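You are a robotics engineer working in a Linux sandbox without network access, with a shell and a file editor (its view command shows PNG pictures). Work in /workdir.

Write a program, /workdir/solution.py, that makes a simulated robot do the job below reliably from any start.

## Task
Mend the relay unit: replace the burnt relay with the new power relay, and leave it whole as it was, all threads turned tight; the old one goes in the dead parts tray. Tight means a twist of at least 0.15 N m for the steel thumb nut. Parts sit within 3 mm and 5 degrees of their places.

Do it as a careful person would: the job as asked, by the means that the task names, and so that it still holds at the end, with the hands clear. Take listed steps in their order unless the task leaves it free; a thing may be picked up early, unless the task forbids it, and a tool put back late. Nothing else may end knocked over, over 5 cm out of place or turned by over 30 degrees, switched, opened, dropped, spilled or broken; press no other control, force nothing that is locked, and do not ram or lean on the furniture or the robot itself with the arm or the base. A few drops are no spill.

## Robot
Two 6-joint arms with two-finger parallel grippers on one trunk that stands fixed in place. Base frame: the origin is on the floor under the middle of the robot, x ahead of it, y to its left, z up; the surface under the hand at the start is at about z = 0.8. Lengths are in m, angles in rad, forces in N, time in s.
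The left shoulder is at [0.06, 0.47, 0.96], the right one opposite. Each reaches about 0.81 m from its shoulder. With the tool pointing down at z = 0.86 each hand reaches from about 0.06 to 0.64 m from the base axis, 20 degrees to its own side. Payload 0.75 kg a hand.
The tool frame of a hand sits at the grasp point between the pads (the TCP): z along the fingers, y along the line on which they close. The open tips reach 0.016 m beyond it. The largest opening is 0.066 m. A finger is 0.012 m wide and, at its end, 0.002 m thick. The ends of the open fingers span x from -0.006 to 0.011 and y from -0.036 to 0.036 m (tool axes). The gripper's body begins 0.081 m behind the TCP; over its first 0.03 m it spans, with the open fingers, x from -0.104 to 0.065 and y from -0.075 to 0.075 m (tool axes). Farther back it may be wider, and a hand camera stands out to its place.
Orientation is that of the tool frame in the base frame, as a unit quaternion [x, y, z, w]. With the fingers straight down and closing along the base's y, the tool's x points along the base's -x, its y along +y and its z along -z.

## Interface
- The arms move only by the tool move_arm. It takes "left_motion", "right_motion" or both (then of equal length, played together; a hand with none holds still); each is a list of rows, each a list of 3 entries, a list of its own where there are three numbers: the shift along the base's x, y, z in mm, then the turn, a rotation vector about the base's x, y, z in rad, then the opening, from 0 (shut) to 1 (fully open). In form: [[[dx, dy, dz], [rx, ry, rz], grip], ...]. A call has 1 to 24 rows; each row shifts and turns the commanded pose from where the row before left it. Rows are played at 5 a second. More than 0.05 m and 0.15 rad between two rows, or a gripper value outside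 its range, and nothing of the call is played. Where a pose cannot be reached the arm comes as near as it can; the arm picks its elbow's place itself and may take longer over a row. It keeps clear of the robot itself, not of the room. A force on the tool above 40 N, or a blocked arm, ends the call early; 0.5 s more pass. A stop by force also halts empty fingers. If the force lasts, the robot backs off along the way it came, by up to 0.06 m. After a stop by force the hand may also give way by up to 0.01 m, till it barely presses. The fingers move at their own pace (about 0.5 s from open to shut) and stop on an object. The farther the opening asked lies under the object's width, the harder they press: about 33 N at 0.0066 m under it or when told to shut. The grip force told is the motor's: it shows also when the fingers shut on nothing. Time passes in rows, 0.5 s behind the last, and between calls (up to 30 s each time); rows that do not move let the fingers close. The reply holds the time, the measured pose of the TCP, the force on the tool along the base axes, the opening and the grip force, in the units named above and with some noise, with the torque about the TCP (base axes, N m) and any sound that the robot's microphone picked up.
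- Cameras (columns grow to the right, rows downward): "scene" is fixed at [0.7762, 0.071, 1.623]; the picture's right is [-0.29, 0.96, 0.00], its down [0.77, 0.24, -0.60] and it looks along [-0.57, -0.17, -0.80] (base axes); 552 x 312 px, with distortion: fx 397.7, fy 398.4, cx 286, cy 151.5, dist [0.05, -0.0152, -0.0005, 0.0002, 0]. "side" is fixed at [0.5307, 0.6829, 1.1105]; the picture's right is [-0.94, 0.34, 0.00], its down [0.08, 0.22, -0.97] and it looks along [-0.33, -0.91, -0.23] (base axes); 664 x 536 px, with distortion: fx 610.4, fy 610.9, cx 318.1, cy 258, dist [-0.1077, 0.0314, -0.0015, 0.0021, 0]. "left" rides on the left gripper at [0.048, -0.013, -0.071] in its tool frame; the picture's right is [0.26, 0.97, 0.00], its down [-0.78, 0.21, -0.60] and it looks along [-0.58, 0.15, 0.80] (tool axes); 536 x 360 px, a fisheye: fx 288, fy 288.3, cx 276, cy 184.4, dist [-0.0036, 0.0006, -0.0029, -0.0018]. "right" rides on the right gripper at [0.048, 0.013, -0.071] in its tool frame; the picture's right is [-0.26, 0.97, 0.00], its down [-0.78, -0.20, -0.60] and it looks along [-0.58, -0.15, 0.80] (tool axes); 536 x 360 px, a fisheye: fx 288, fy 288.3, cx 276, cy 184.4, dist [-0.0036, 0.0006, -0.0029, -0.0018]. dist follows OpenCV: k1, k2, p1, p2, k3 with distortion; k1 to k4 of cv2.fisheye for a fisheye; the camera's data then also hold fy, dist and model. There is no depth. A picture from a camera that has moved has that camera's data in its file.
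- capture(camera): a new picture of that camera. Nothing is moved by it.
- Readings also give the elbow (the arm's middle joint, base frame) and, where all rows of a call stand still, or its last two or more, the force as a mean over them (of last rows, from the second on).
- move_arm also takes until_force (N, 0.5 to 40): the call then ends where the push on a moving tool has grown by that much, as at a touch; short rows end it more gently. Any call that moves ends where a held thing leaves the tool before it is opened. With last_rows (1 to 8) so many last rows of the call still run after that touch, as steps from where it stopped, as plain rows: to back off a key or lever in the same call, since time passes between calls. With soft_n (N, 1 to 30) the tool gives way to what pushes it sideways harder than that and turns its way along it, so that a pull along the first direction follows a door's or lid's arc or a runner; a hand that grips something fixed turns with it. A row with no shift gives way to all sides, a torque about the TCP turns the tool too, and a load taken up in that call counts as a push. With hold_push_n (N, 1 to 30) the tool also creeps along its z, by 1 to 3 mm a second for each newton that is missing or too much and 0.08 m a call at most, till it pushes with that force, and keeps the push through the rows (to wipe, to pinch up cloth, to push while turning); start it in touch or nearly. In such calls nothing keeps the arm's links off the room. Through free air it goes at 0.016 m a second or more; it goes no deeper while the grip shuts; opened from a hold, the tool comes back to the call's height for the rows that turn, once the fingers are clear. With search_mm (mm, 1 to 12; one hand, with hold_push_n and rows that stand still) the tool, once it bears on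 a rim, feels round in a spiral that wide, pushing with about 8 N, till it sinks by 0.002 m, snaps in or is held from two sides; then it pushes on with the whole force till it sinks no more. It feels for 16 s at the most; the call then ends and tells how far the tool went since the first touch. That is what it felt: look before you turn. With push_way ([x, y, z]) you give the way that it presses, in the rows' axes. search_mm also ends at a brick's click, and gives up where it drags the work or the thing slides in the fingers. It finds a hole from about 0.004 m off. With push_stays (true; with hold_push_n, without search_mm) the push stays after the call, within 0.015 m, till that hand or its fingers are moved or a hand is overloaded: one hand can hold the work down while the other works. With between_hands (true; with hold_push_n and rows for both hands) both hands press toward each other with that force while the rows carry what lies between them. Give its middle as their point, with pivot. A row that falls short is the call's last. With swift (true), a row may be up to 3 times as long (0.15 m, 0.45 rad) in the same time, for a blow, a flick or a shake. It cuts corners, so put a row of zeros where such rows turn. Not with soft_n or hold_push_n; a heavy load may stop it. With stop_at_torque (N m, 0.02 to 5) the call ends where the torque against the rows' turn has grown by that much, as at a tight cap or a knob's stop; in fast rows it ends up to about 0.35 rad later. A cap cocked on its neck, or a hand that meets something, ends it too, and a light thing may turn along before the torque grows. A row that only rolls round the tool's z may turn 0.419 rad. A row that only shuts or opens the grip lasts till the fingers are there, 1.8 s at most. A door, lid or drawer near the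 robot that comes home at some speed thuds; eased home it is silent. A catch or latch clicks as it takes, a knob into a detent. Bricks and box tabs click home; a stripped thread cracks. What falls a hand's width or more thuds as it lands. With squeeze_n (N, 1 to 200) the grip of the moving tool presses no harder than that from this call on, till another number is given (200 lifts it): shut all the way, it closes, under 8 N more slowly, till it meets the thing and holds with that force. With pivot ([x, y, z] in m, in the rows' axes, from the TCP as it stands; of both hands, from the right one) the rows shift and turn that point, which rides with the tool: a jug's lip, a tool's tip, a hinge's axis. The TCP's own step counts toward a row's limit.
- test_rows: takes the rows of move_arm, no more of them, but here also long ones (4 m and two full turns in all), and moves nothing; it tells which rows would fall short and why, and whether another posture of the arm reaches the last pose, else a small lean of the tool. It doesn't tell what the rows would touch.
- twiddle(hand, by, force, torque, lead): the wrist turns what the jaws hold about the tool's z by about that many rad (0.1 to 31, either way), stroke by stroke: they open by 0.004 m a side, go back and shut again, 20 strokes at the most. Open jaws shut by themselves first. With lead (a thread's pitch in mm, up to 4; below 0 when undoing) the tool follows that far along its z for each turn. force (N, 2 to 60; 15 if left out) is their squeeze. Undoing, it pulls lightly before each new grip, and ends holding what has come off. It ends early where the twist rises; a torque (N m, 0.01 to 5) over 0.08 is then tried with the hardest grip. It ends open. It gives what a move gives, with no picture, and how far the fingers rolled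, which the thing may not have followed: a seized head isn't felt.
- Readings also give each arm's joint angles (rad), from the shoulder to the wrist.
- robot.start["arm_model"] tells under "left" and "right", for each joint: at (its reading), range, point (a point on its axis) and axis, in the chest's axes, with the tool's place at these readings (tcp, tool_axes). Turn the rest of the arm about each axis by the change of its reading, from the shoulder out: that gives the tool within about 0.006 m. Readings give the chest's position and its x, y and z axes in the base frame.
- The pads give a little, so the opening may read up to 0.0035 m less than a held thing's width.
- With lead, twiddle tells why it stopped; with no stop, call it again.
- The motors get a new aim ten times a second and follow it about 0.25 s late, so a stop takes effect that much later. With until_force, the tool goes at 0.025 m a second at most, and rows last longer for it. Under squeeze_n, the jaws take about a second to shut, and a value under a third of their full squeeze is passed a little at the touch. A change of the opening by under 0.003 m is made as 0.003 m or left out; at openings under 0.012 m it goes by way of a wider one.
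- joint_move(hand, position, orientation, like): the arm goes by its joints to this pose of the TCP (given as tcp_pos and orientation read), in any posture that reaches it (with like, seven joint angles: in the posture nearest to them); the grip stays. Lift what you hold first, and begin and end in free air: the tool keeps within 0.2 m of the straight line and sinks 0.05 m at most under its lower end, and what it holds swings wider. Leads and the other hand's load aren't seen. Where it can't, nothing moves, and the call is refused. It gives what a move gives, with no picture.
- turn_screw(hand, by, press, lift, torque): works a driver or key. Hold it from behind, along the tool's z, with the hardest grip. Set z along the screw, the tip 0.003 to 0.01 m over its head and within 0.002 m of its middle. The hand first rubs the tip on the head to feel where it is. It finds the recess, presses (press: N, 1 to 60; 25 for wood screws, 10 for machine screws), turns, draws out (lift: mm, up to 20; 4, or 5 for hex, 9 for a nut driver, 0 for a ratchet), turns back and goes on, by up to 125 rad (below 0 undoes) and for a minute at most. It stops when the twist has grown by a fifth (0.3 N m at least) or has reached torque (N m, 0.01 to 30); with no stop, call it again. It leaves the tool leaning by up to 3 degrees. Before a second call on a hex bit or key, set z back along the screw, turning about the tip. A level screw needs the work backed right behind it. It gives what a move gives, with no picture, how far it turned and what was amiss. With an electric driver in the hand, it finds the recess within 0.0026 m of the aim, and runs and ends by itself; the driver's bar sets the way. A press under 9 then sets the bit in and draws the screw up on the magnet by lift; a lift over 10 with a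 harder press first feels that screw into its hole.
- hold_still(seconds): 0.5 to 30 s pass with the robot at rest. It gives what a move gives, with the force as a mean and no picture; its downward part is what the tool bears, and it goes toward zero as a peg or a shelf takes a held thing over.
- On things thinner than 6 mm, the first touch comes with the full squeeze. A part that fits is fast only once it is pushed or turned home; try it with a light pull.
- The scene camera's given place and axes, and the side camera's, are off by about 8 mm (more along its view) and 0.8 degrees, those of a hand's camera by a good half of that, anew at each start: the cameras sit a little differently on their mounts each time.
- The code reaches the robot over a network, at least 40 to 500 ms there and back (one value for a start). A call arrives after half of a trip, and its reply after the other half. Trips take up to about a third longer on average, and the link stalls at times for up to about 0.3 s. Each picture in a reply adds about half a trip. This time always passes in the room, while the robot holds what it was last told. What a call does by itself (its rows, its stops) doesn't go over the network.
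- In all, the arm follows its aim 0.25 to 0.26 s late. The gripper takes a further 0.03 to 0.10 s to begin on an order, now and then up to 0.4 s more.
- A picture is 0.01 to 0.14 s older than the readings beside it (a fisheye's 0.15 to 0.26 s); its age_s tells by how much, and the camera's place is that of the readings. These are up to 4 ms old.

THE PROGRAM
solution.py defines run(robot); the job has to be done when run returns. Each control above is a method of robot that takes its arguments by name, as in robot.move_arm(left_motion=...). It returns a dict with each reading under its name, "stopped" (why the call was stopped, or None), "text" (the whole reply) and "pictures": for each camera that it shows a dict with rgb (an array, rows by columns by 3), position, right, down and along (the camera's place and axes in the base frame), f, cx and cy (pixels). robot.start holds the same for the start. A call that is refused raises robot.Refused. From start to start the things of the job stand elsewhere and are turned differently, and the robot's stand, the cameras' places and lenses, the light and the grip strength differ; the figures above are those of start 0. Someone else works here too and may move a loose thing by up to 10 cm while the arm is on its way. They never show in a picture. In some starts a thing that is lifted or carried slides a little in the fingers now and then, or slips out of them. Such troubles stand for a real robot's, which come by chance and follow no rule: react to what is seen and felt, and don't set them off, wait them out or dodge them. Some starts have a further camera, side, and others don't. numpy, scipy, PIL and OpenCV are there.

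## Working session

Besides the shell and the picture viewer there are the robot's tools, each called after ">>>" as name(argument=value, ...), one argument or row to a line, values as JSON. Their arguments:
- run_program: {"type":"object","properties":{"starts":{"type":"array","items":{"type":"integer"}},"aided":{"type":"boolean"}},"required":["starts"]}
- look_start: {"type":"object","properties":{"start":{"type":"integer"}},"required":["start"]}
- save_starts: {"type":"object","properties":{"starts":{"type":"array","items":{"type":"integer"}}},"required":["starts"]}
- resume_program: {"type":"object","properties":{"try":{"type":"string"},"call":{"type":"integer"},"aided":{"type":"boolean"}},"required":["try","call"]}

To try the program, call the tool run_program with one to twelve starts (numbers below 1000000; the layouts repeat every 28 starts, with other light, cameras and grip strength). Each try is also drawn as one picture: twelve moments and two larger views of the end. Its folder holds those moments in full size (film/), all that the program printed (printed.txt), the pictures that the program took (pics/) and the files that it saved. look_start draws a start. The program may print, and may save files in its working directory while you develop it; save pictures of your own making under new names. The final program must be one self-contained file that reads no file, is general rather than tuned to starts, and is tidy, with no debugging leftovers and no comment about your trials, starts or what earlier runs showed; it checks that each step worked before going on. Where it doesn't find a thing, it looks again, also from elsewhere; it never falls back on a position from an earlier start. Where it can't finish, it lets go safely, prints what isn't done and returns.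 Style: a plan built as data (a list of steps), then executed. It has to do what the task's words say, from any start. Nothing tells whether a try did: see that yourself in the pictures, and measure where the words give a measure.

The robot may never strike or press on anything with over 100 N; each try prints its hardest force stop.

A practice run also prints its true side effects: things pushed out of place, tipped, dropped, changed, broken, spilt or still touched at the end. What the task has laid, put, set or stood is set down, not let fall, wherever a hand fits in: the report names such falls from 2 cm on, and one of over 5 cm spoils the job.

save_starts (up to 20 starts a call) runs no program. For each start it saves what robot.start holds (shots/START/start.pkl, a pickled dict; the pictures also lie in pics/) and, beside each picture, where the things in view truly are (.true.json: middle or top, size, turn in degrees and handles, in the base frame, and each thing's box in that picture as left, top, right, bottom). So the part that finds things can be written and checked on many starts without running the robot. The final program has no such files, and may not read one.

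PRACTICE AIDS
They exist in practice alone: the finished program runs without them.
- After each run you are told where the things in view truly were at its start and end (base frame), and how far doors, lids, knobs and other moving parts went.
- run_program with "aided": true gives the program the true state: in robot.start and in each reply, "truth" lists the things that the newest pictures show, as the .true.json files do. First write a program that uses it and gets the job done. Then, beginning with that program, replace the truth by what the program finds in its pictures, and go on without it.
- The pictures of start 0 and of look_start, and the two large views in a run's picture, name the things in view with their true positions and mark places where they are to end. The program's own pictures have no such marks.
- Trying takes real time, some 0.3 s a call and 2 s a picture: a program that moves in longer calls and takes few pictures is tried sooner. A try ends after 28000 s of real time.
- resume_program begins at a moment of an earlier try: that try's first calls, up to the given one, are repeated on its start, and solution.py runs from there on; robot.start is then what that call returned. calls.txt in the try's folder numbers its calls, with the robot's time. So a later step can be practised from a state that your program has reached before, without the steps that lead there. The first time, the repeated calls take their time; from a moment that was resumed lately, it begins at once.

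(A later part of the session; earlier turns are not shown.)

```bash
cd /workdir && cat src/e_hand.py src/c_arm.py
```

```text
# ---------------------------------------------------------------- things

class Thing:
    """Something on the bench. Its clearest outline lies at `level`; other things keep `berth` away from it."""

    pose, fitted, lost = None, False, False

    def __init__(self, name, shape, level, berth):
        self.name, self.shape, self.level, self.berth = name, shape, level, berth

    def standing(self, T):
        return pose(spin(heading(T)), [*T[:2, 3], BENCH])

    def refit(self, shot, guesses):
        """Takes the best pose that the picture bears out; tells whether there is one."""
        tilt = 0.04 if self.lost else 0.007
        guesses = [shift(*way) @ self.standing(T) for T in guesses for way in np.multiply(COMPASS, 0.004)]
        fit = best_fit(self.shape, [(shot, shot.pose)], guesses, [0.006, 0.006, 0.003, tilt, tilt, 0.05])
        if fit.score > 0.65 and fit.count > 35:
            self.pose = fit.pose
        return self.pose is fit.pose


class Part(Thing):
    """A thing that is carried. It is `fitted` to the unit, or loose; `lost` when its pose has to be found anew.

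    The fingers find it `width` wide, or up to `wider` more, and carry it at the height `carry`; `slop` tells
    how far it may shift in them. It waits at its `spot`. A small part is gripped round its `middle`, on one
    of its `faces`, or up to `leeway` beside it, and drops the last `tip` radians by itself when it is tipped up;
    its `colour` shows as a patch whose size lies between its `areas` (square mm).
    """

    fitted, spot, wider = True, None, 0.006

    def standing(self, T):
        return T if self.lost else levelled(T)


class Cover(Part):
    width, carry, slop = 0.0125, 0.99, [0.002, 0.001, 0.002, 0.02, 0.06, 0.02]

    def __init__(self):
        super().__init__("cover", cover_shape(), 0.085, 0.11)


class Nut(Part):
    """A thumb nut; on its stud it is undone by `rise`."""

    width, carry, slop = 0.022, 0.946, [0.003, 0.001, 0.002, 0.01, 0.012, 0.001]
    middle, faces, leeway, tip, areas = shift(z=0.01), 12, 0.001, 0.2, (180, 800)

    def __init__(self, stud):
        super().__init__("thumb nut", nut_shape(), 0.015, 0.025)
        self.stud, self.rise, self.hand, self.colour = np.array(stud) * MM, 0.0, None, Picture.steel


class Relay(Part):
    width, carry = 0.0227, 0.97
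    middle, faces, leeway, tip, areas = RELAY_MIDDLE, 4, 0.007, 0.0, (300, 2000)

    def __init__(self, burnt):
        super().__init__("burnt relay" if burnt else "new relay", relay_shape(not burnt), 0.045, 0.03)
        if burnt:
            self.colour, self.slop, self.wider = Picture.brown, None, 0.03
        else:
            self.colour, self.slop, self.fitted = Picture.orange, [0.003, 0.001, 0.003, 0.02, 0.06, 0.02], False


# ---------------------------------------------------------------- hands

PAD = shift(0.004, 0, 0.016)


class Hand(Arm):
    """An arm and its load; `hold` is the load's pose in the tool frame."""

    def __init__(self, link, hand):
        super().__init__(link, hand)
        self.load, self.hold = None, None

    def play(self, steps, **options):
        reply = super().play(steps, **options)
        surprise = reply["stopped"] and not options
        if surprise:
            self.link.call("hold_still", seconds=1.0)
        if self.load and self.width < 0.6 * self.load.width:
            thing, self.load = self.load, None
            thing.pose, thing.lost = self.carried, True
            self.set_grip(thing.width + 0.014)
            self.slide(UP * 0.03)
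            raise Trouble(f"the {thing.name} slipped out of the {self.hand} hand")
        if surprise:
            raise Trouble(f"the {self.hand} arm was stopped: {reply['stopped']}")
        return reply

    @property
    def carried(self):
        return self.tool @ self.hold

    def look(self):
        """A steady picture; the load is measured in it, then masked."""
        self.link.call("hold_still", seconds=0.5)
        shot = self.shoot()
        if self.load and self.load.slop:
            guesses = [shift(*self.tool[2, :3] * -sunk * MM) @ self.hold for sunk in (0, 2.5, 5, 7.5, 10, 12.5)]
            fit = best_fit(self.load.shape, [(shot, self.mount)], guesses, self.load.slop)
            if fit.score > 0.7:
                self.hold = fit.pose
        if self.load:
            shot.hide(apply(self.carried, self.load.shape.points), 5)
        return shot

    def view(self, point, back, height, roll=0.0, aside=0.0):
        """A pose for looking at a point: so far back and aside from it, at this height."""
        R = spin(self.bearing(point) + roll)
        place = np.r_[point[:2], height] - R @ [back, aside, 0]
        place[0] += max(0.23 - self.distance(shift(*place)), 0)
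        return self.leaned(pose(R @ DOWN, place), spare=0.008)

    def within_roll(self, T):
        """This pose, rolled just enough to keep the wrist off its stops."""
        roll = self.roll_at(T)
        return T @ pose(spin(np.clip(roll, -2.95, 2.95) - roll))

    def travel(self, goal, within=0.004, floor=None):
        """Goes to a pose; a longer way leads up, across above the floor, and down."""
        floor = floor or (self.load.carry if self.load else 0.942)
        here = self.tool
        way = gap(here, goal)
        if norm(way[:2]) > 0.015 or norm(way[3:]) > 0.3:
            for T in (here, goal):
                if T[2, 3] < floor - 0.005:
                    self.go(self.leaned(shift(z=floor - T[2, 3]) @ T), 0.008)
        self.go(goal, within)

    def rest(self):
        point = self.shoulder + [0.24, 0.08 * np.sign(self.shoulder[1]), 0.08]
        if norm(self.tool[:3, 3] - point) > 0.03:
            self.travel(self.view(point, 0, point[2]), 0.02)

    def pinch(self, thing):
        """Shuts the fingers and checks by their width that the thing is between them."""
        opening = self.width
        self.set_grip(0)
        if not -0.003 < self.width - thing.width < thing.wider:
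            self.set_grip(opening)
            self.slide(-0.03 * self.tool[:3, 2])
            raise Trouble(f"the {self.hand} fingers missed the {thing.name}")

    def grasp(self, thing):
        self.pinch(thing)
        self.load, self.hold, thing.lost = thing, inv(self.tool) @ thing.pose, False

    def lift(self, height):
        """Lifts the load just taken; one that sticks is set back and let go."""
        start, part = self.tool[2, 3], self.load
        if not self.creep(UP * height, 0.008, 14):
            self.creep(UP * (start - self.tool[2, 3]), 0.005, 5)
            self.release()
            part.lost = True
            raise Trouble(f"the {part.name} sticks")

    def close_in(self, grip, run=0.025, short=0.003):
        """Goes the last part of the way to a grip along the fingers, feeling for obstacles."""
        self.travel(grip @ shift(z=-run), 0.0008)
        if not self.creep(grip[:3, 3] - self.tool[:3, 3], 0.007, 5):
            self.slide(-0.001 * grip[:3, 2])
            if norm(grip[:3, 3] - self.tool[:3, 3]) > short + 0.001:
                self.slide(-run * grip[:3, 2])
                raise Trouble(f"something is in the way of the {self.hand} fingers")

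    def release(self, back=0.03):
        """Lets go, and backs off along the fingers."""
        self.load.pose, self.load = self.carried, None
        self.set_grip(self.width + 0.016)
        self.slide(-back * self.tool[:3, 2])

    def put_down(self, place, floor=None):
        """Lowers the load until it bears on its place, and lets go."""
        self.travel(self.leaned(shift(z=0.022) @ place @ inv(self.hold)), 0.003, floor)
        self.look()
        height = self.carried[2, 3] - place[2, 3]
        if self.creep(-UP * (height - 0.008), 0.006, 5) and self.creep(-UP * 0.02, 0.002, 4.5):
            raise Trouble(f"the {self.load.name} found nothing to stand on")
        if self.carried[2, 3] - place[2, 3] > 0.016:
            raise Trouble(f"something is in the way of the {self.load.name}")
        self.release()

# ---------------------------------------------------------------- arms

def ducked(T):
    """This pose of a tool, low enough for its arm to pass under the lamp at the bench's left end."""
    x, y, z = T[:3, 3]
    return shift(z=min(0.955 + 3 * max(0.33 - x, 0) + 1.5 * max(0.3 - y, 0) - z, 0)) @ T


class Arm:
    """One arm, moved by true poses: joint offsets and friction are made up for."""

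    JOINTS = [0, 1, 3, 4, 5, 6]
    HAND, REACH = 0.2, 0.598
    SLACK = np.array([4.0, 0.0, 8.0, 3.6, 3.2, 4.0]) * 1e-3

    def __init__(self, link, hand):
        self.link, self.hand = link, hand
        start = link.reply
        model = start["arm_model"][hand]
        chest = np.array(start["chest position"])
        self.home = pose(rot(rotvec(np.array(model["tool_axes"]).T)), model["tcp"] + chest)
        self.points = np.array(model["point"])[self.JOINTS] + chest
        axes = unit(np.array(model["axis"])[self.JOINTS])
        self.signs = np.r_[np.ones(5), np.sign(axes[5] @ self.home[:3, 2])]
        self.axes = axes * self.signs[:, None]
        self.zero = np.array(model["at"])[self.JOINTS] * self.signs
        self.shoulder = self.points[1]
        self.offsets, self.bias = np.zeros(6), np.eye(4)
        self.lag = np.zeros(6)
        self.grip = 1.0
        self.axis = -UP
        self.read_mount = inv(self.read_pose()) @ camera_pose(start["pictures"][hand])
        self.mount = self.read_mount.copy()

    def read(self, name):
        return np.array(self.link.reply[self.hand + "_" + name])

    def read_pose(self):
        return pose(Rotation.from_quat(self.read("orientation")).as_matrix(), self.read("tcp_pos"))

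    @property
    def width(self):
        return float(self.read("gripper_width"))

    def chain(self, q):
        """Tool pose and Jacobian at these joint angles."""
        T, points, axes = np.eye(4), np.zeros((6, 3)), np.zeros((6, 3))
        for j, R in enumerate(rot(self.axes * (q - self.zero)[:, None])):
            points[j], axes[j] = apply(T, self.points[j]), T[:3, :3] @ self.axes[j]
            T = T @ pose(R, self.points[j] - R @ self.points[j])
        T = T @ self.home
        return T, np.c_[np.cross(axes, T[:3, 3] - points), axes].T

    def solve(self, T, q):
        """Joint angles near q for a tool pose, and what they fall short by."""
        for _ in range(40):
            now, J = self.chain(q)
            error = gap(now, T)
            if np.abs(error).max() < 1e-5:
                break
            step = np.linalg.solve(J.T @ J + 1e-5 * np.eye(6), J.T @ error)
            q = q + step * min(1.0, 0.4 / np.abs(step).max())
        return q, np.abs(error).max()

    def joints(self, read_pose=None):
        seed = self.read("joint angles")[self.JOINTS] * self.signs
        return self.solve(self.read_pose() if read_pose is None else read_pose, seed)[0]

    def tool_at(self, q):
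        """The tool's true pose at these joint readings."""
        return self.bias @ self.chain(q + self.offsets)[0]

    def readings_at(self, T, q):
        """The joint readings, near q, at which the tool truly has this pose."""
        return self.solve(inv(self.bias) @ T, q + self.offsets)[0] - self.offsets

    @property
    def tool(self):
        return self.tool_at(self.joints())

    def slack(self, T):
        """Half the dead band of each joint; the shoulder's grows with its load."""
        slack = self.SLACK.copy()
        slack[1] = 0.0013 + 0.0215 * norm((T[:3, 3] - self.shoulder)[:2])
        return slack

    def bearing(self, point):
        """Direction from the shoulder to a point, seen from above."""
        return np.arctan2(point[1] - self.shoulder[1], point[0] - self.shoulder[0])

    def distance(self, T):
        """How far a pose is from the shoulder, seen from above."""
        return norm(T[:2, 3] - self.shoulder[:2])

    def reaches(self, point):
        """Whether the hand can work over this point of the bench."""
        return self.distance(shift(*point)) < 0.66 and point[0] > 0.215

    def stretch(self, T):
        """How far the wrist is from the shoulder at this pose."""
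        return norm(apply(inv(self.bias) @ T, [0, 0, -self.HAND]) - self.shoulder)

    def leaned(self, T, pivot=None, axis=None, spare=0.0):
        """This pose, leaned about the pivot just enough to bring it within reach."""
        pivot = shift(*(T[:3, 3] if pivot is None else pivot))
        inward = spin(self.bearing(T[:3, 3]))[:, 1] * -1
        axis = inward if axis is None else axis * np.sign(axis @ inward)
        for angle in np.arange(0, 0.8, 0.005):
            leaned = pivot @ pose(rot(axis * angle)) @ inv(pivot) @ T
            if self.stretch(leaned) < self.REACH - spare:
                return leaned
        raise Trouble(f"the {self.hand} hand does not reach there")

    def roll_at(self, T):
        """The wrist's roll at this pose."""
        seed = np.array([self.zero[0], 0, 1.2, 0, 1.3, 0])
        turned = self.bearing(T[:3, 3]) - self.bearing(self.home[:3, 3])
        seed[0] += turned * self.axes[0, 2]
        seed[5] = rotvec(self.chain(seed)[0][:3, :3].T @ T[:3, :3])[2]
        return wrap(self.readings_at(T, seed)[5])

    def route(self, goal, step, detour=0.0):
        """Poses and joint readings along the straight line, unwinding the wrist if need be."""
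        q, start = self.joints(), self.tool
        way, swing = goal[:3, 3] - start[:3, 3], swing_to(start[:3, 2], goal[:3, 2])
        roll = rotvec((rot(swing) @ start[:3, :3]).T @ goal[:3, :3])[2] + detour
        count = int(max(norm(way) / step, np.hypot(norm(swing), roll) / 0.125)) + 1
        route = []
        for share in np.arange(1, count + 1) / count:
            T = ducked(moved(start, np.r_[way, swing] * share) @ pose(spin(roll * share)))
            q = self.readings_at(T, q)
            route.append((T, q))
        if abs(q[5]) > np.pi and not detour:
            return self.route(goal, step, wrap(q[5]) - q[5])
        return route

    def follow(self, goal, step):
        """Moves once along the straight line to a true pose; the arm's sag stays in its plane."""
        route, q = self.route(goal, step), self.joints()
        lag, aims, count = self.lag, [q + self.lag], len(route)
        for T, joints in route:
            last, q = q, joints
            lag = np.clip(lag + 10 * (q - last), -self.slack(T), self.slack(T))
            aims.append(q + lag)
        sag = swing_to(self.chain(aims[0])[0][:3, 2], self.axis)
        poses = [turned(self.chain(aim)[0], rot(self.axes[0] * (aim[0] - aims[0][0])) @ sag) for aim in aims]
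        steps = [gap(a, b) for a, b in zip(poses, poses[1:])]
        steps[-1:] = [steps[-1] * 0.65, steps[-1] * 0.35] if count > 1 else steps[-1:]
        self.play(steps + [np.zeros(6)])
        self.note_lag(lag, q - self.joints(), self.slack(goal))

    def slide(self, way, step=0.012):
        """Shifts the tool without a turn of its aim, which is the steadier kind of move."""
        q = self.joints()
        T, J = self.chain(q + self.offsets)
        slack, to_joints = self.slack(T), inv(J)[:, :3]
        count = int(norm(way) / step) + 1
        aims = np.outer(np.arange(1, count + 1) / count, way)
        wanted = aims.copy()
        for _ in range(200):
            lags = self.lag + aims @ to_joints.T
            aims += 0.3 * (wanted - (lags - np.clip(lags, -slack, slack)) @ J[:3].T)
        steps = np.diff(np.vstack([np.zeros(3), aims, aims[-1]]), axis=0)
        self.play(np.c_[steps, 0 * steps])
        lag = np.clip(lags[-1], -slack, slack)
        self.note_lag(lag, q + lags[-1] - lag - self.joints(), slack)

    def note_lag(self, lag, short, slack):
        """Keeps where each joint rests in its dead band; one that was dragged is at the edge."""
        dragged = np.abs(lag) > 0.99 * slack
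        self.lag = np.clip(lag + np.where(dragged, 0.2, 1.0) * short, -slack, slack)

    def go(self, goal, within=0.004, step=0.03):
        """Moves to a true pose and corrects until the tool is that near to it."""
        goal = ducked(goal)
        for _ in range(3):
            self.follow(goal, step)
            if norm(gap(self.tool, goal)[3:]) < (0.012 if within < 0.004 else 0.06):
                break
        self.settle(goal[:3, 3], within)
        if norm(gap(self.tool, goal) * [1, 1, 1, 0.05, 0.05, 0.05]) > within + 0.008:
            raise Trouble(f"the {self.hand} hand did not get to its place")

    def settle(self, point, within):
        for _ in range(10):
            way = point - self.tool[:3, 3]
            if norm(way * [1, 1, 0.5]) < within or norm(self.read("force")) > 25:
                break
            self.slide(way)

    def creep(self, way, stride, force):
        """Shifts the tool stride by stride, up or down; tells whether it got there unhindered."""
        start, along = self.tool[:3, 3], unit(way)
        for _ in range(int((2 * norm(way) + 0.04) / stride)):
            before = self.tool[:3, 3]
            rest = (start + way - before) @ along
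            if rest < 0.0007:
                return True
            asked = min(rest, stride)
            self.slide(along * asked + 0.7 * (start + way - before - along * rest), 0.005)
            push = -self.read("force")[2] * np.sign(along[2]) - force
            if push > 8 or push > 0 and (self.tool[:3, 3] - before) @ along < 0.5 * asked:
                break
        return False

    def feel_in(self, force):
        """Presses the load on the rim where it has caught, and feels round till it sinks."""
        self.play(np.zeros((3, 6)), hold_push_n=force, search_mm=3, push_way=[0, 0, -1])
        self.lag = np.zeros(6)

    def set_grip(self, width):
        self.grip = float(np.clip(width / 0.066, 0, 1))
        self.play(np.zeros((2, 6)))

    def shoot(self, masked=True):
        """A picture of the hand's camera, with its true place and the fingers masked."""
        shot = Picture(self.link.robot.capture(camera=self.hand)["pictures"][self.hand])
        shot.joints = self.joints(shot.pose @ inv(self.read_mount))
        shot.width = self.width
        return self.place(shot) if masked else shot

    def place(self, shot):
        shot.pose = self.tool_at(shot.joints) @ self.mount
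        shot.hidden = finger_mask(shot, self.mount, shot.width, 3)
        shot.balance(shot.smooth[~grown(~shot.hidden, 12)])
        return shot

    def rolls(self, angle, rise=0.0, pace=0.4):
        """Steps that roll the wrist alone, by this angle about the tool's z."""
        count = int(abs(angle) / pace) + 1
        return [np.r_[UP * rise, self.axis * angle] / count] * count

    def wind(self, *angles):
        """Rolls the wrist to each of these angles in turn."""
        self.play([step for turn in np.diff([self.joints()[5], *angles]) for step in self.rolls(turn)])

    def find_axis(self, end):
        """Rolls half a turn, up to this wrist angle, to learn the axis of the commanded pose."""
        self.wind(end - np.sign(end) * np.pi)
        before = self.read_pose()[:3, 2]
        self.play(self.rolls(np.sign(end) * np.pi))
        self.axis = unit(self.axis + (self.read_pose()[:3, 2] - before) / 2)

    def play(self, steps, **options):
        rows = []
        for step in steps:
            turn = 0.41 if norm(np.cross(step[3:], self.axis)) < 1e-6 else 0.145
            parts = int(max(norm(step[:3]) / 0.048, norm(step[3:]) / turn)) + 1
            rows += [[(step[:3] / parts / MM).tolist(), (step[3:] / parts).tolist(), self.grip]] * parts
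            self.axis = rot(step[3:]) @ self.axis
        for first in range(0, len(rows), 24):
            motion = {self.hand + "_motion": rows[first:first + 24]}
            reply = self.link.call("move_arm", **motion, **options)
            if reply["stopped"]:
                self.axis = self.read_pose()[:3, 2]
                break
        return reply


class Link:
    """The line to the robot; it keeps the newest readings."""

    def __init__(self, robot):
        self.robot, self.reply = robot, robot.start

    def call(self, control, **arguments):
        self.reply = getattr(self.robot, control)(**arguments)
        return self.reply

    def overview(self, camera):
        """A picture of a fixed camera, balanced on the robot's grey plinth."""
        picture = Picture(self.robot.capture(camera=camera)["pictures"][camera])
        plinth = picture.pixels(np.mgrid[0.02:0.18:9j, -0.35:0.35:30j, 0.83:0.83:1j].reshape(3, -1).T)
        picture.balance(picture.colours(plinth[picture.inside(plinth)]))
        return picture
```

```bash
cd /workdir && for s in 7 17 13 22 5 15 24 26 4 11 25 1; do echo "=== $s"; sed -n '/STEP 10/,/STEP 11/p' runs/047_start$s/log.txt | grep -E "proud|snap|release|seated" | cut -c1-150 | head -8; done; grep -n "def press_relay" -A32 dev/src_043/f_job.py; grep -n "def plug_relay" -A24 dev/src_043/f_job.py
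```

```text
=== 7
  seated [-1.0 -0.5 4.4 27.1 -14.7 -2.7] #677 t1118
   !! #689 t1130 ['heard: snap']
  release right new relay [325.7 -84.9 832.3] z [25.2 8.4 999.6] #738 t1186
  proud p103 new relay [1.8 1.6 0.7] 0.99/210 T[326 -83 855 y-48.0 t4]
  release right new relay [325.6 -85.3 832.5] z [37.9 10.1 999.2] #839 t1318
  proud p116 new relay [1.1 0.9 0.8] 0.99/208 T[326 -83 855 y-48.0 t2]
=== 17
  seated [-0.7 0.3 4.5 23.8 -31.1 -21.9] #570 t838
   !! #624 t892 ['heard: snap']
  release right new relay [405.7 -51.2 832.7] z [30.2 -4.0 999.5] #673 t942
  proud p083 new relay [0.6 -0.1 1.0] 0.95/197 T[400 -51 855 y-57.0 t1]
=== 13
  seated [1.5 0.8 6.4 -6.2 -10.5 2.6] #877 t1477
   !! #898 t1502 ['heard: snap']
  release right new relay [320.6 -119.1 832.7] z [-52.1 -3.5 998.6] #935 t1546
  proud p130 new relay [-1.9 -1.1 2.2] 0.84/214 T[315 -113 856 y-64.0 t6]
  release right new relay [320.2 -119.4 832.9] z [-55.6 6.2 998.4] #1036 t1681
  proud p145 new relay [-2.4 -1.2 2.2] 0.80/204 T[315 -113 856 y-64.0 t7]
  release right new relay [320.3 -119.2 833.5] z [-57.3 -4.1 998.4] #1117 t1792
  proud p158 new relay [-1.8 -0.7 3.0] 0.79/200 T[315 -113 856 y-64.0 t6]
=== 22
  seated [-0.1 2.0 3.9 -6.5 -25.4 -37.0] #608 t948
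   !! #660 t1006 ['heard: snap']
  release right new relay [415.8 -77.7 832.0] z [-10.9 -31.5 999.4] #698 t1049
  proud p082 new relay [0.0 -0.9 0.6] 0.93/235 T[417 -77 855 y-73.0 t1]
=== 5
  seated [-0.9 -0.4 4.7 43.8 -11.6 6.7] #584 t890
   !! #617 t923 ['heard: snap']
  release right new relay [245.1 -26.7 832.9] z [11.8 51.1 998.6] #636 t944
  proud p085 new relay [0.8 1.9 1.2] 0.96/243 T[258 -29 855 y-89.0 t3]
  release right new relay [245.1 -26.5 832.6] z [7.6 42.0 999.1] #721 t1045
  proud p097 new relay [1.2 1.5 1.0] 0.97/244 T[258 -29 855 y-90.0 t3]
  release right new relay [245.2 -26.4 832.7] z [13.8 49.2 998.7] #785 t1126
  proud p107 new relay [0.7 1.8 0.8] 0.98/246 T[258 -29 855 y-90.0 t3]
=== 15
  seated [1.5 0.3 3.1 7.8 -8.8 -1.9] #449 t665
   !! #485 t701 ['heard: snap']
  release right new relay [293.1 -107.3 832.1] z [-29.7 17.8 999.4] #510 t727
  proud p067 new relay [-1.8 0.1 1.7] 0.58/147 T[287 -110 856 y-98.0 t6]
  release right new relay [293.2 -107.3 832.2] z [-36.6 17.9 999.2] #622 t852
  proud p082 new relay [-1.9 0.0 1.9] 0.58/145 T[287 -110 856 y-98.0 t6]
  release right new relay [292.9 -107.2 832.4] z [-29.0 17.2 999.4] #725 t968
  proud p097 new relay [-1.5 0.0 1.8] 0.60/150 T[288 -110 856 y-98.0 t6]
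=== 24
  seated [-0.4 -0.2 6.3 -12.4 6.2 10.5] #566 t827
  release right new relay [323.3 -60.4 836.2] z [16.2 -5.1 999.9] #617 t880
  proud p079 new relay [0.8 -0.0 4.1] 0.92/232 T[315 -55 859 y-114.0 t1]
  seated [0.2 0.3 5.9 -2.9 0.1 -2.6] #679 t954
   !! #706 t980 ['heard: snap']
  release right new relay [323.3 -60.4 832.6] z [12.7 23.2 999.6] #726 t1002
  proud p096 new relay [0.6 1.2 0.6] 0.86/218 T[315 -55 855 y-114.0 t2]
=== 26
  seated [-0.8 0.8 3.9 14.0 -5.4 -1.1] #603 t830
   !! #637 t859 ['heard: snap']
  release right new relay [353.5 -130.9 832.3] z [19.4 -7.4 999.8] #646 t868
  proud p083 new relay [1.2 0.1 -0.0] 0.96/241 T[360 -135 855 y-82.0 t1]
=== 4
  seated [1.3 0.7 5.9 10.5 -6.3 0.1] #556 t780
   !! #585 t808 ['heard: snap']
  release right new relay [463.5 -163.0 832.3] z [-40.2 -0.6 999.2] #623 t845
  proud p080 new relay [-1.0 -0.6 2.5] 0.80/165 T[454 -153 855 y-69.0 t4]
  release right new relay [463.2 -163.1 832.7] z [-48.5 12.0 998.8] #736 t969
  proud p095 new relay [-2.2 -0.8 2.7] 0.78/162 T[453 -153 856 y-69.0 t6]
  release right new relay [463.8 -162.5 833.3] z [-54.3 0.7 998.5] #825 t1069
  proud p108 new relay [-1.7 0.5 1.6] 1.00/211 T[455 -152 856 y-69.0 t3]
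=== 11
  seated [1.1 1.2 3.2 11.6 -8.1 5.1] #558 t854
   !! #577 t873 ['heard: snap']
  release right new relay [359.4 -6.8 832.0] z [-23.7 8.9 999.7] #595 t893
  proud p078 new relay [-1.3 0.0 0.0] 0.92/232 T[362 -7 855 y-88.0 t2]
=== 25
  seated [1.1 -0.7 4.4 20.2 -14.6 2.0] #598 t822
   !! #635 t855 ['heard: snap']
  release right new relay [426.8 -60.0 832.0] z [-14.7 34.3 999.3] #693 t910
  proud p083 new relay [-0.8 -0.5 2.0] 0.82/173 T[432 -74 855 y-63.0 t5]
  release right new relay [426.3 -59.7 832.5] z [-16.8 44.2 998.9] #802 t1030
  proud p100 new relay [-0.7 -0.0 2.3] 0.83/210 T[432 -74 855 y-63.0 t4]
  release right new relay [426.4 -59.3 832.2] z [-20.7 26.7 999.4] #905 t1145
  proud p115 new relay [-0.4 1.0 -0.4] 0.95/242 T[432 -73 855 y-63.0 t2]
=== 1
  seated [0.9 1.3 3.9 6.1 13.3 2.6] #621 t873
   !! #647 t897 ['heard: snap']
  release right new relay [388.1 -97.1 832.3] z [4.6 -24.0 999.7] #664 t914
  proud p083 new relay [-0.1 -0.5 0.8] 0.90/228 T[384 -92 855 y-70.0 t1]
722:    def press_relay(self):
723-        """Presses on the relay's top with shut fingertips, which sets it square."""
724-        hand = self.right
725-        top = hand.leaned(self.socket_pose() @ pose(ALONG, UP * self.relay.level) @ inv(PAD))
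726-        hand.travel(shift(z=0.025) @ top, 0.001)
727-        hand.set_grip(0)
728-        hand.creep(-UP * 0.015, 0.007, 5)
729-        hand.creep(-UP * 0.014, 0.003, 27)
730-        hand.slide(UP * 0.045)
731-        hand.set_grip(0.04)
732-
733-    def plug_relay(self):
734-        """Sets the new relay's pins in the socket, pushes it home and looks whether it is."""
735-        hand, relay = self.use(self.right), self.relay
736-        self.fetch(hand, relay)
737-        if not relay.fitted:
738-            self.approach(hand, self.unit, lambda: self.socket_pose() @ inv(hand.hold), (0.074, 0.04))
739-            self.line_up(hand, lambda: self.socket_pose() @ shift(z=0.013))
740-            self.seat(hand, self.socket_pose(), 0.012, 0.0065, 9)
741-            self.mark(relay, True)
742-        if hand.load:
743-            self.steer(hand, self.socket_pose, 0.035)
744-            hand.creep(UP * (self.socket_pose()[2, 3] - 0.001 - hand.carried[2, 3]), 0.003, 30)
745-            hand.slide(UP * 0.014)
746-            hand.release(0.04)
747-        self.press_relay()
748-        off = self.misfit(hand, relay, self.socket_pose, 0.001)
749-        if off[2] > 0.0018 or norm(off[:2]) > 0.0015:
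750-            relay.lost = True
751-            raise Trouble("the new relay is not home")
752-
753-    # ---- the end
754-
733:    def plug_relay(self):
734-        """Sets the new relay's pins in the socket, pushes it home and looks whether it is."""
735-        hand, relay = self.use(self.right), self.relay
736-        self.fetch(hand, relay)
737-        if not relay.fitted:
738-            self.approach(hand, self.unit, lambda: self.socket_pose() @ inv(hand.hold), (0.074, 0.04))
739-            self.line_up(hand, lambda: self.socket_pose() @ shift(z=0.013))
740-            self.seat(hand, self.socket_pose(), 0.012, 0.0065, 9)
741-            self.mark(relay, True)
742-        if hand.load:
743-            self.steer(hand, self.socket_pose, 0.035)
744-            hand.creep(UP * (self.socket_pose()[2, 3] - 0.001 - hand.carried[2, 3]), 0.003, 30)
745-            hand.slide(UP * 0.014)
746-            hand.release(0.04)
747-        self.press_relay()
748-        off = self.misfit(hand, relay, self.socket_pose, 0.001)
749-        if off[2] > 0.0018 or norm(off[:2]) > 0.0015:
750-            relay.lost = True
751-            raise Trouble("the new relay is not home")
752-
753-    # ---- the end
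754-
755-    def stand_clear(self):
756-        for hand in self.hands:
757-            hand.rest()
```

```bash
cd /workdir && ls runs | cut -c1-3 | sort | uniq -c | tail -14; for r in 040 041 042 043 044 045 046; do for d in runs/${r}_start*; do [ -f $d/log.txt ] && { n=$(grep -c "proud.*new relay" $d/log.txt); [ $n -gt 0 ] && { echo -n "$d: "; grep "proud.*new relay" $d/log.txt | sed 's/.*new relay//' | tr '\n' '|'; echo; }; }; done; done | cut -c1-260
```

```text
      4 033
      1 034
      1 035
      1 036
      1 037
      1 038
      4 039
      4 040
      1 041
      1 042
     12 043
     12 044
     12 045
     12 047
runs/040_start11:  -0.5 0.86/215 T[366 -4 855 y-88.0 t0]|
runs/040_start25:  1.7 0.82/172 T[434 -73 855 y-61.0 t4]|
runs/040_start3:  0.8 0.90/226 T[312 -48 855 y-108.0 t2]|
runs/040_start7:  1.8 0.80/165 T[325 -84 855 y-48.0 t5]|
runs/042_start25:  [-1.3 -1.1 2.1] 0.81/168 T[433 -74 856 y-61.0 t6]| [0.3 0.2 -0.2] 1.00/209 T[435 -72 855 y-61.0 t0]|
runs/043_start1:  [0.7 0.1 0.6] 0.95/241 T[385 -93 855 y-70.0 t1]|
runs/043_start10:  [1.9 0.6 1.7] 0.98/247 T[408 -39 855 y-69.0 t3]| [1.9 0.3 1.6] 0.92/234 T[408 -40 855 y-69.0 t3]| [2.1 0.5 1.2] 0.95/241 T[408 -40 855 y-69.0 t3]| [1.7 0.3 1.1] 0.97/246 T[408 -40 855 y-69.0 t3]| [1.1 -0.0 1.4] 0.96/244 T[408 -40 855 y-69.0 
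runs/043_start12:  [0.4 0.8 0.3] 0.91/230 T[339 -57 855 y-103.0 t2]|
runs/043_start13:  [-1.1 -0.3 0.1] 0.97/245 T[335 -107 855 y-78.0 t2]|
runs/043_start17:  [1.6 1.0 0.7] 1.00/208 T[401 -50 855 y-57.0 t3]| [1.9 1.2 1.0] 0.98/212 T[401 -50 855 y-57.0 t3]| [2.1 1.4 1.0] 0.99/214 T[402 -50 855 y-57.0 t4]| [2.3 1.4 0.8] 1.00/213 T[402 -50 855 y-57.0 t4]| [2.5 1.6 0.6] 1.00/214 T[402 -50 855 y-57.0 t
runs/043_start2:  [0.0 0.1 -0.3] 0.96/241 T[369 -116 855 y-85.0 t0]|
runs/043_start22:  [1.1 0.1 1.0] 0.97/246 T[415 -80 855 y-75.0 t2]|
runs/043_start27:  [1.2 1.2 0.5] 0.98/247 T[378 9 855 y-108.0 t2]| [0.7 1.2 0.4] 0.96/241 T[378 9 855 y-108.0 t2]|
runs/043_start5:  [0.6 2.0 0.9] 0.96/242 T[258 -29 855 y-89.0 t3]| [0.6 0.8 0.6] 0.96/240 T[258 -29 855 y-89.0 t2]|
runs/043_start7:  [1.1 1.1 0.7] 1.00/208 T[326 -82 855 y-48.0 t2]| [1.3 1.3 0.6] 0.99/211 T[326 -82 855 y-48.0 t3]| [1.4 1.3 0.8] 0.98/208 T[326 -82 855 y-48.0 t3]| [1.4 1.3 0.8] 0.99/210 T[326 -82 855 y-48.0 t3]| [1.7 1.6 0.8] 0.99/209 T[326 -82 855 y-48.0 t3
runs/043_start8:  [0.6 0.5 0.0] 0.96/242 T[383 -83 855 y-105.0 t1]|
```

```bash
cd /workdir && cat dev/wrap.py dev/dbg.py; cat mk.sh; sed -n 1,80p dev/lib.py
```

```text
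# ---- development wrapper
import traceback,time as _time
class Proxy:
    def __init__(s,robot,n=0): s.r=robot; s.start=robot.start; s.Refused=robot.Refused; s.n=n; s.truth={}; s.t=robot.start.get('time',0)
    def __getattr__(s,name):
        def f(**k):
            try: r=getattr(s.r,name)(**k)
            except s.Refused as e: P('   REFUSED',name,e); s.n+=1; raise
            s.n+=1; s.t=r.get('time',s.t)
            if name=='capture':
                s.seen=[t for t in r.get('truth',[]) if 'centre' in t]
            else:
                x=extra(r)
                x=[y[:130] for y in x if not y.startswith(('truth','stops so far'))]
                if x and x!=s.__dict__.get('last'): P('   !! #%d t%.0f'%(s.n,s.t),x)
                s.last=x
            return r
        return f
G={'k':0,'job':None}
def tru(name,near=None):
    T=[t for t in getattr(G['job'].link.robot,'seen',[]) if name in t['name']]
    if near is not None: T=sorted(T,key=lambda t:norm(np.array(t['centre'][:2])-near[:2]))[:1]
    return ' '.join('T[%s y%s t%s]'%(' '.join('%.0f'%(c*1000) for c in t['centre']),t['yaw'],t['tilt']) for t in T)
NAMES={'relay unit':'relay unit','dead parts tray':'tray','cover':'unit cover','thumb nut':'nut','new relay':'power relay','burnt relay':'burnt','relay holder':'holder'}
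def mm(v): return '['+' '.join('%.1f'%x for x in np.ravel(v)*1000)+']'
def patch(cls,name,after=None,before=None):
    old=getattr(cls,name)
    def new(self,*a,**k):
        c=before(self,*a,**k) if before else None
        r=old(self,*a,**k)
        if after: after(self,r,c,*a,**k)
        return r
    setattr(cls,name,new)
def now(): r=G['job'].link.robot; return '#%d t%.0f'%(r.n,r.t)
def _shot(s,r,c,*a,**k):
    G['k']+=1; r.k=G['k']; G['shot']=r
def _keep(r):
    d=dict(r.__dict__); d.pop('smooth'); d['hidden']=np.packbits(d['hidden']); keep('p%03d'%r.k,d=d)
patch(Arm,'shoot',_shot)
def _look(s,r,c):
    r.mount=s.mount; r.hold=s.hold if s.load else None; _keep(r)
    if s.load: P('   look p%03d'%r.k,s.load.name,'dhold',mm(gap(c,s.hold)),'hold',mm(s.hold[:3,3]),'fit %.2f/%d'%G.get('fit',(0,0)),tru(NAMES[s.load.name],s.tool[:3,3]))
patch(Hand,'look',_look,lambda s:s.hold)
_bf=best_fit
def best_fit(*a,**k):
    f=_bf(*a,**k); G['fit']=(f.score,f.count); G['last']=f; return f
def _refit(s,r,c,shot,guesses):
    P('   see p%03d'%shot.k,s.name,'OK' if r else 'FAIL','%.2f/%d'%G['fit'],'d',c is not None and mm(gap(c,G['last'].pose)),'at',mm(G['last'].pose[:3,3]),'%.1f'%np.degrees(heading(G['last'].pose)),tru(NAMES[s.name],G['last'].pose[:3,3]))
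    shot.fit=G['last'].pose; shot.guess=c; shot.shape=(s.shape.points,s.shape.ways,s.shape.solids); _keep(shot)
patch(Thing,'refit',_refit,lambda s,*a:s.pose)
def _creep(s,r,c,way,stride,force): P('   creep',s.hand[0],mm(way),r,'went',mm(s.tool[:3,3]-c),'F',s.read('force'),now())
patch(Arm,'creep',_creep,lambda s,*a:s.tool[:3,3])
def _go(s,r,c,goal,within=0.004,step=0):
    e=gap(s.tool,goal)
    if norm(e[:3])>within*1.6+0.0004 or norm(e[3:])>(0.02 if within<0.004 else 0.07): P('   go off',s.hand[0],within,mm(e),now())
patch(Arm,'go',_go)
patch(Arm,'find_axis',lambda s,r,c,end:P('   axis changed by',mm(s.axis-c),'sag',mm(s.axis-s.read_pose()[:3,2]),'tool z',mm(s.tool[:3,2])),lambda s,e:s.axis.copy())
patch(Hand,'grasp',lambda s,r,c,t:P('  grasp',s.hand,t.name,'w',s.width,'f',s.read('grip_force'),'hold',mm(s.hold[:3,3]),'moved',mm(s.tool[:3,3]-c),now()),lambda s,t:s.tool[:3,3])
patch(Arm,'set_grip',lambda s,r,c,w:w==0 and G.__setitem__('w',s.width))
patch(Hand,'release',lambda s,r,c,*a:P('  release',s.hand,c.name,mm(c.pose[:3,3]),'z',mm(c.pose[:3,2]),now()),lambda s,*a:s.load)
patch(Job,'stroke',lambda s,r,c,nut,angle,*a,**k:P('   stroke %.1f %.2f'%(nut.rise*1000,angle),r,'to %.2f'%(nut.hand.joints()[5]+angle/2),'err',mm(nut.hand.tool[:3,3]-s.aim_at_nut(nut,nut.rise)),now()),lambda s,nut,*a,**k:nut.hand.joints()[5])
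patch(Job,'misfit',lambda s,r,c,h,t,p,*a:P('  proud p%03d'%G['k'],t.name,mm(r),'%.2f/%d'%G['fit'],tru(NAMES[t.name],p()[:3,3])))
patch(Job,'find_relay',lambda s,r,c,h,t:P('  relay p%03d'%G['k'],t.name,t.fitted,mm(apply(t.pose,[0,0,0.0225])),'axis',t.pose[:3,2],'head %.0f'%np.degrees(heading(t.pose)),'merit %.2f'%G['merit'],tru(NAMES[t.name],t.pose[:3,3]),now()))
_ft=fit_tumbled
def fit_tumbled(shots,shape,turns,ground,*a):
    r=_ft(shots,shape,turns,ground,*a); nut=len(turns)==len(NUT_TURNS); name='thumb nut' if nut else 'cover'
    P('   sight p%03d'%G['k'],name,'%.2f/%d'%(r.score,r.count),'contrast %.2f'%steel_contrast(shots,apply(r.pose,shape.points)),mm(apply(r.pose,[0,0,0.0075 if nut else 0.064])),'tilt %.0f'%np.degrees(np.arccos(r.pose[2,2])),'head %.0f'%np.degrees(heading(r.pose)),tru(NAMES[name],r.pose[:3,3]),now())
    shot=G['shot']; shot.fit=r.pose; shot.shape=(shape.points,shape.ways,shape.solids); shot.ground=ground; _keep(shot); return r
def _lf(s,r,c,h,t,*a):
    r.truths=getattr(s.link.robot,'seen',[]); r.unit=s.unit.pose; r.last=t.pose; _keep(r)
patch(Job,'look_for',_lf)
patch(Job,'best_grip',lambda s,r,c,h,t:P('  best grip z',r[:3,2],'y',r[:3,1],'crowd %.0f'%(1000*s.crowding(t,r)),'roll %.1f'%h.roll_at(r)))
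patch(Job,'free_place',lambda s,r,c,h,t,*a:P('  place',t.name,h.hand,mm(r[:2])))
patch(Job,'tip_up',None,lambda s,*a:P('  tip up'))
patch(Arm,'feel_in',lambda s,r,c,f:P('   feel_in went',mm(s.tool[:3,3]-c),now()),lambda s,f:s.tool[:3,3])
patch(Job,'survey',lambda s,r,c,h,a:P('  cal',h.hand,np.degrees(h.offsets),mm(r[:3,3]),'%.1f'%np.degrees(heading(r)),tru('relay unit'),now()))
patch(Job,'find_burnt',lambda s,r,c:P('  socket',s.socket,tru('burnt')))
patch(Job,'steer',lambda s,r,c,h,p,*a:P('  lined',mm(gap(h.carried,p())),now()))
patch(Job,'seat',lambda s,r,c,h,p,*a:P('  seated',mm(gap(p,h.carried)),now()))
PLAN=[(e[0],getattr(Job,e[1].__name__ if e[1].__name__!='new' else 0),*e[2:]) for e in PLAN]
_mr=match_relay
def match_relay(*a):
    r=_mr(*a); G['merit']=r[1]; P('   match',[v[0].k for v in a[0]],'%.2f'%r[1]); return r
def print(*a):
    import builtins; builtins.print(*a); P('PRINT',now(),*a,'w',G.get('w'))
def dump(job,name):
    r,job.link.robot,rep,job.link.reply=job.link.robot,None,job.link.reply,None
    def st(o): return {k:v for k,v in o.__dict__.items() if k not in('link',)}
    things=[job.unit,job.tray,job.cover,*job.nuts,job.relay,job.burnt,job.holder]
    d=dict(n=r.n,k=G['k'],hands=[{**st(h),'load':things.index(h.load) if h.load else None} for h in job.hands],
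           things=[{k:(v.hand if k=='hand' and v else v) for k,v in st(t).items() if k in('pose','fitted','stud','hand','spot','lost','rise')} for t in things],
           bench=st(job.bench),rest={k:v for k,v in st(job).items() if isinstance(v,(np.ndarray,int,float,type(None)))},start={k:r.start[k] for k in r.start if k!='pictures'},cams={c:{k:v for k,v in p.items() if k!='rgb'} for c,p in r.start['pictures'].items()})
    job.link.robot,job.link.reply=r,rep; keep(name,**d)
def load(robot,path):
    d=pickle.load(open(path,'rb')); p=Proxy(robot,d['n']); G['k']=d['k']; reply=robot.start; p.start={**d['start'],'pictures':d['cams']}
    job=Job(p); job.link.reply=reply; things=[job.unit,job.tray,job.cover,*job.nuts,job.relay,job.burnt,job.holder]
    for h,s in zip(job.hands,d['hands']): h.__dict__.update({**s,'load':None if s['load'] is None else things[s['load']]})
    for t,s in zip(things,d['things']):
        t.__dict__.update(s)
        if s.get('hand'): t.hand=job.hands[HANDS.index(s['hand'])]
    job.bench.__dict__.update(d['bench']); job.__dict__.update(d['rest']); job.mark(job.cover,job.cover.fitted)
    if 'spare' in d['rest']: job.cover.spot=pose(spin(-np.pi/2),job.spare-UP*0.024); job.unit.fitted=job.tray.fitted=False; job.old=1
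    return job
RESUME=None; STOP=99; DROPS={}; SEED=0
_play=Arm.play
def _dropping(s,steps,**o):
    if s.load and G.get('drop') is not None and not o and not (s.load.fitted and s.load.name!='cover'):
        for i,st in enumerate(steps):
            G['drop']-=norm(st[:3])
            if G['drop']<0:
                G['drop']=None; w=s.width
                if i: _play(s,steps[:i])
                s.grip=(w+0.008)/0.066; _play(s,list(steps[i:i+1])+[np.zeros(6)]*3); s.grip=0.0
                P('INJECTED DROP',s.load.name,mm(s.carried[:3,3]),now()); return _play(s,np.zeros((4,6)))
    return _play(s,steps,**o)
Arm.play=_dropping
def run(robot):
    first=RESUME[1] if RESUME else 0
    job=G['job']=load(robot,'/workdir/runs/%s/c%02d.pkl'%RESUME) if RESUME else Job(Proxy(robot))
    first+=getattr(job,'old',0); G['rng']=np.random.default_rng(int(abs(robot.start['right_tcp_pos'][0])*1e4)+SEED)
    try:
        for index,entry in enumerate(PLAN[:STOP]):
            if index<first: continue
            G['drop']=G['rng'].uniform(*DROPS[index]) if index in DROPS else None
            dump(job,'c%02d'%index); P('STEP',index,entry[0],now())
            if not attempt(job,*entry):
                job.let_go(); print('Not done:',entry[0]); return
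        dump(job,'c%02d'%min(STOP,len(PLAN))); print('Done',now())
    except Exception as e: P(traceback.format_exc()); print('CRASH',repr(e)[:100])

# ---- development helpers
import pickle,os
np.set_printoptions(precision=2, suppress=True, linewidth=200)
_f=open('log.txt','a')
def P(*a): _f.write(" ".join(map(str,a))+"\n"); _f.flush()
def draw(pic,shape,T,sc=2,gam=0.7,im=None,col=(0,255,255)):
    if im is None: im=cv2.resize((255*(pic.rgb/255.)**gam).astype(np.uint8),None,fx=sc,fy=sc,interpolation=cv2.INTER_CUBIC)
    if shape is not None:
        for u in outline(pic,shape,T)[1]: cv2.circle(im,tuple(np.round(((u+0.5)*sc-0.5)*16).astype(int).tolist()),14,col,-1,cv2.LINE_AA,4)
    return im
def save(name,im): cv2.imwrite(name+'.png',np.ascontiguousarray(im[...,::-1]))
def things(r,name): return [t for t in r['truth'] if t['name']==name and 'centre' in t]
def show(A,tag=''):
    r=A.link.reply; h=A.hand
    P(tag,'t',r['time'],'p',A.tool[:3,3]*1000,'F',r[h+'_force'],'T',r[h+'_wrist_torque'],'w',r[h+'_gripper_width'],r[h+'_grip_force'],'roll',r[h+'_joint angles'][6],r['stopped'],extra(r))
def extra(r):
    return [l for l in r['text'].split('\n') if not l.startswith(('time:','left_','right_','chest ','left joints','right joints'))]
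def keep(name,**k): pickle.dump(k,open(name+'.pkl','wb'))
def armstate(A): return {k:v for k,v in A.__dict__.items() if k!='link'}
def restore(L,d):
    A=Arm.__new__(Arm); A.__dict__.update(d); A.link=L; return A
#!/bin/bash
cd /workdir; cat src/[a-y]_*.py dev/dbg.py "$@" > solution.py; python3 -m py_compile solution.py
import glob,os,pickle,sys
_cwd=os.getcwd(); os.chdir('/tmp')
for f in sorted(glob.glob('/workdir/src/[a-y]_*.py'))+['/workdir/dev/dbg.py']: exec(compile(open(f).read(),f,'exec'))
os.chdir(_cwd)
def pic(path):
    s=Picture.__new__(Picture); s.__dict__.update(pickle.load(open('/workdir/runs/'+path+'.pkl','rb'))['d'])
    s.smooth=cv2.GaussianBlur(s.rgb.astype(np.float32),(0,0),0.6); s.__dict__.setdefault('grey',np.zeros(3))
    if s.hidden.ndim==1: s.hidden=np.unpackbits(s.hidden)[:s.rgb[...,0].size].reshape(s.rgb.shape[:2])>0
    return s
def sheet(ims,n,f='/workdir/v/a.png'):
    ims=list(ims); H=max(i.shape[0] for i in ims); W=max(i.shape[1] for i in ims)
    ims=[np.pad(i,((0,H-i.shape[0]),(0,W-i.shape[1]),(0,0))) for i in ims]
    while len(ims)%n: ims.append(np.zeros_like(ims[0]))
    cv2.imwrite(f,np.ascontiguousarray(np.vstack([np.hstack(ims[i:i+n]) for i in range(0,len(ims),n)])[...,::-1]))
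def ortho(s,T,z,x0,x1,y0,y1,sc=5,gam=0.7,grid=10):
    X,Y=np.meshgrid(np.arange(x0,x1,1/sc),np.arange(y1,y0,-1/sc))
    uv=s.pixels(apply(T,np.stack([X,Y,X*0+z],-1)*MM)).astype(np.float32)
    im=cv2.remap((255*(s.rgb/255.)**gam).astype(np.uint8),uv[...,0],uv[...,1],cv2.INTER_CUBIC)
    if grid:
        for x in range(int(np.ceil(x0/grid))*grid,int(x1),grid):
            for y in range(int(np.ceil(y0/grid))*grid,int(y1),grid): cv2.circle(im,(int((x-x0)*sc),int((y1-y)*sc)),2 if x==0 or y==0 else 1,(255,0,255),-1)
    return im
class Fixed(Shape):
    cnt=None
    def add(self,p,w):
        self.n=getattr(self,'n',[])+[len(p)]; return Shape.add(self,p,w)
    def line(self,a,b):
        if self.cnt is None: return Shape.line(self,a,b)
        a,way=np.array(a,float),np.subtract(b,a); trim=min(1/norm(way),0.25); sh=np.linspace(trim,1-trim,self.cnt[len(getattr(self,'n',[]))])[:,None]
        return self.add(a+sh*way,way+0*sh)
    def ring(self,x,y,z,r):
        if self.cnt is None: return Shape.ring(self,x,y,z,r)
        a=np.linspace(0,2*np.pi,self.cnt[len(getattr(self,'n',[]))],endpoint=False); sp=np.c_[np.cos(a),np.sin(a),0*a]
        return self.add([x,y,z]+r*sp,np.cross(UP,sp))
def bundle(make,par,obs,step=2,reaches=(6,5,4,3,2,2,2),free=None,prior=2.,spread=[0.001]*3+[0.004]*3):
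    """obs: [pic, T(thing in base)]"""
    def mk(p,cnt):
        m=Fixed(step); m.cnt=cnt; make(m,p); return m
    cnt=mk(par,None).n; names=free or list(par); par=dict(par); par0=dict(par); G0=[o[1].copy() for o in obs]
    for reach in reaches:
        m=mk(par,cnt); dP=[(mk({**par,k:par[k]+0.01},cnt).points-m.points)/0.01 for k in names]
        H=np.eye(len(names))*0.1/prior**2; b=H@np.array([par[k]-par0[k] for k in names]); sc=[]
        for o,g in zip(obs,G0):
            s=o[0]; f=Fit(m,[(s,s.pose)],g if reach>3 else o[1],spread,(reach,reach)); o[1]=f.pose; T=inv(s.pose)@f.pose; sc.append(f.score)
            i,px,n=outline(s,m,T); off,st=s.edges(px,n,reach); r,J=f.misses(np.eye(4),s,inv(s.pose),m.points[i],n,px+n*off[:,None])
            w=np.clip(st/8-0.4,0,1)/(1+(r/max(0.35*reach,0.6))**2)**2
            K=np.stack([(d[i]*J[:,:3]).sum(1) for d in dP],1); W=np.diag(0.25/np.square(spread))
            A=J.T@(J*w[:,None])+W; Bm=J.T@(K*w[:,None]); e=gap(np.eye(4),inv(g)@f.pose)
            H+=K.T@(K*w[:,None])-Bm.T@np.linalg.solve(A,Bm); b+=K.T@(w*r)-Bm.T@np.linalg.solve(A,J.T@(w*r)+W@e)
        x=-np.linalg.solve(H,b)
        for k,v in zip(names,x): par[k]+=v
    sd=0.4*np.sqrt(np.diag(inv(H)))
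    print(np.round(sc,2),' '.join('%s=%.2f(%.2f)'%(k,par[k],s_) for k,s_ in zip(names,sd)))
    return par,mk(par,cnt)
```

```bash
cd /workdir && cat src/a_geom.py; grep -n "SOCKETS\|def relay_shape" -A0 src/*.py; sed -n '/^def relay_shape/,/^def /p;/^def open_shape/,/^def /p' src/b_vision*.py
```

```text
"""Mends the relay unit: nuts off, cover off, relays swapped, cover on, nuts tight."""
from itertools import product

import cv2
import numpy as np
from scipy.ndimage import map_coordinates
from scipy.optimize import least_squares
from scipy.spatial.transform import Rotation

MM = 0.001
BENCH = 0.8
HANDS = ("right", "left")
UP = np.array([0.0, 0.0, 1.0])
DOWN = np.diag([-1.0, 1.0, -1.0])
inv = np.linalg.inv
norm = np.linalg.norm


class Trouble(Exception):
    """A step did not work."""


# ---------------------------------------------------------------- geometry

def rot(vector):
    return Rotation.from_rotvec(vector).as_matrix()


def rotvec(R):
    return Rotation.from_matrix(R).as_rotvec()


def spin(angle):
    return rot(UP * angle)


def pose(R=np.eye(3), p=(0, 0, 0)):
    T = np.eye(4)
    T[:3, :3], T[:3, 3] = R, p
    return T


def shift(x=0.0, y=0.0, z=0.0):
    return pose(p=(x, y, z))


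def apply(T, points):
    return np.asarray(points, float) @ T[:3, :3].T + T[:3, 3]


def unit(v):
    return v / (norm(v, axis=-1, keepdims=True) + 1e-12)


def swing_to(a, b):
    """The least turn that takes direction a to direction b."""
    axis = np.cross(a, b)
    return unit(axis) * np.arctan2(norm(axis), np.dot(a, b))


def wrap(angle, period=2 * np.pi):
    return (angle + period / 2) % period - period / 2


def heading(T):
    return np.arctan2(T[1, 0], T[0, 0])


def gap(A, B):
    """Shift and turn, in base axes, that lead from pose A to pose B."""
    return np.r_[B[:3, 3] - A[:3, 3], rotvec(B[:3, :3] @ A[:3, :3].T)]


def moved(T, step):
    return pose(rot(step[3:]) @ T[:3, :3], T[:3, 3] + step[:3])


def turned(T, turn):
    return pose(rot(turn) @ T[:3, :3], T[:3, 3])


def levelled(T):
    return pose(spin(heading(T)), T[:3, 3])


def squared(T, *ways):
    """Turns a pose the least so that one of its axes lies along each of these directions."""
    for way in ways:
        along = way @ T[:3, :3]
        nearest = np.abs(along).argmax()
        T = turned(T, swing_to(T[:3, nearest] * np.sign(along[nearest]), way))
    return T

src/b_vision.py:458:SOCKETS = [(-48, -28), (0, -28), (48, -28)]
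--
src/b_vision.py:472:def relay_shape(label=True):
--
src/b_vision.py:488:    for (x, y), content in zip(SOCKETS, contents):
--
src/f_job.py:653:        x, y = SOCKETS[self.socket if index is None else index]
def relay_shape(label=True):
    shape = add_relay(Shape(1.5), label=label).rect(-14, 14, -12, 12, 9.2).rect(-13.9, 13.9, -11.9, 11.9, 14.2)
    for x in (-7, 7):
        for y in (-8.5, -3.5, 3.5, 8.5):
            shape.line((x, y, 0), (x, y, 9))
    return shape


def open_shape(contents):
def open_shape(contents):
    """The unit without its cover; each socket is empty or holds a good or a burnt relay."""
    shape = Shape().rect(-85.1, 85.1, -55.1, 55.1, 29.2).block(-90, 90, -60, 60, 0, 24)
    shape.rect(-41, 13, 23, 45, 70.6).block(-41, 13, 23, 45, 29, 70.6).block(-30, 2, 15, 53, 35, 63)
    for x in (26, 45):
        shape.ring(x, 34, 57.1, 5.4).drum(x, 34, 29, 57, 7.5)
    for x, y in STUDS:
        shape.drum(x, y, 29, 97, 4)
    for (x, y), content in zip(SOCKETS, contents):
        shape.box(x - 15, x + 15, y - 15, y + 15, 29.2, 41)
        if content != "empty":
            add_relay(shape, x, y, 32, content == "good")
        else:
            for dx in (-7, 7):
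                for dy in (-6, 6):
                    shape.rect(x + dx - 1, x + dx + 1, y + dy - 3, y + dy + 3, 41.1)
    return shape


RELAY_MIDDLE = shift(z=0.029)


def relay_skin():
```

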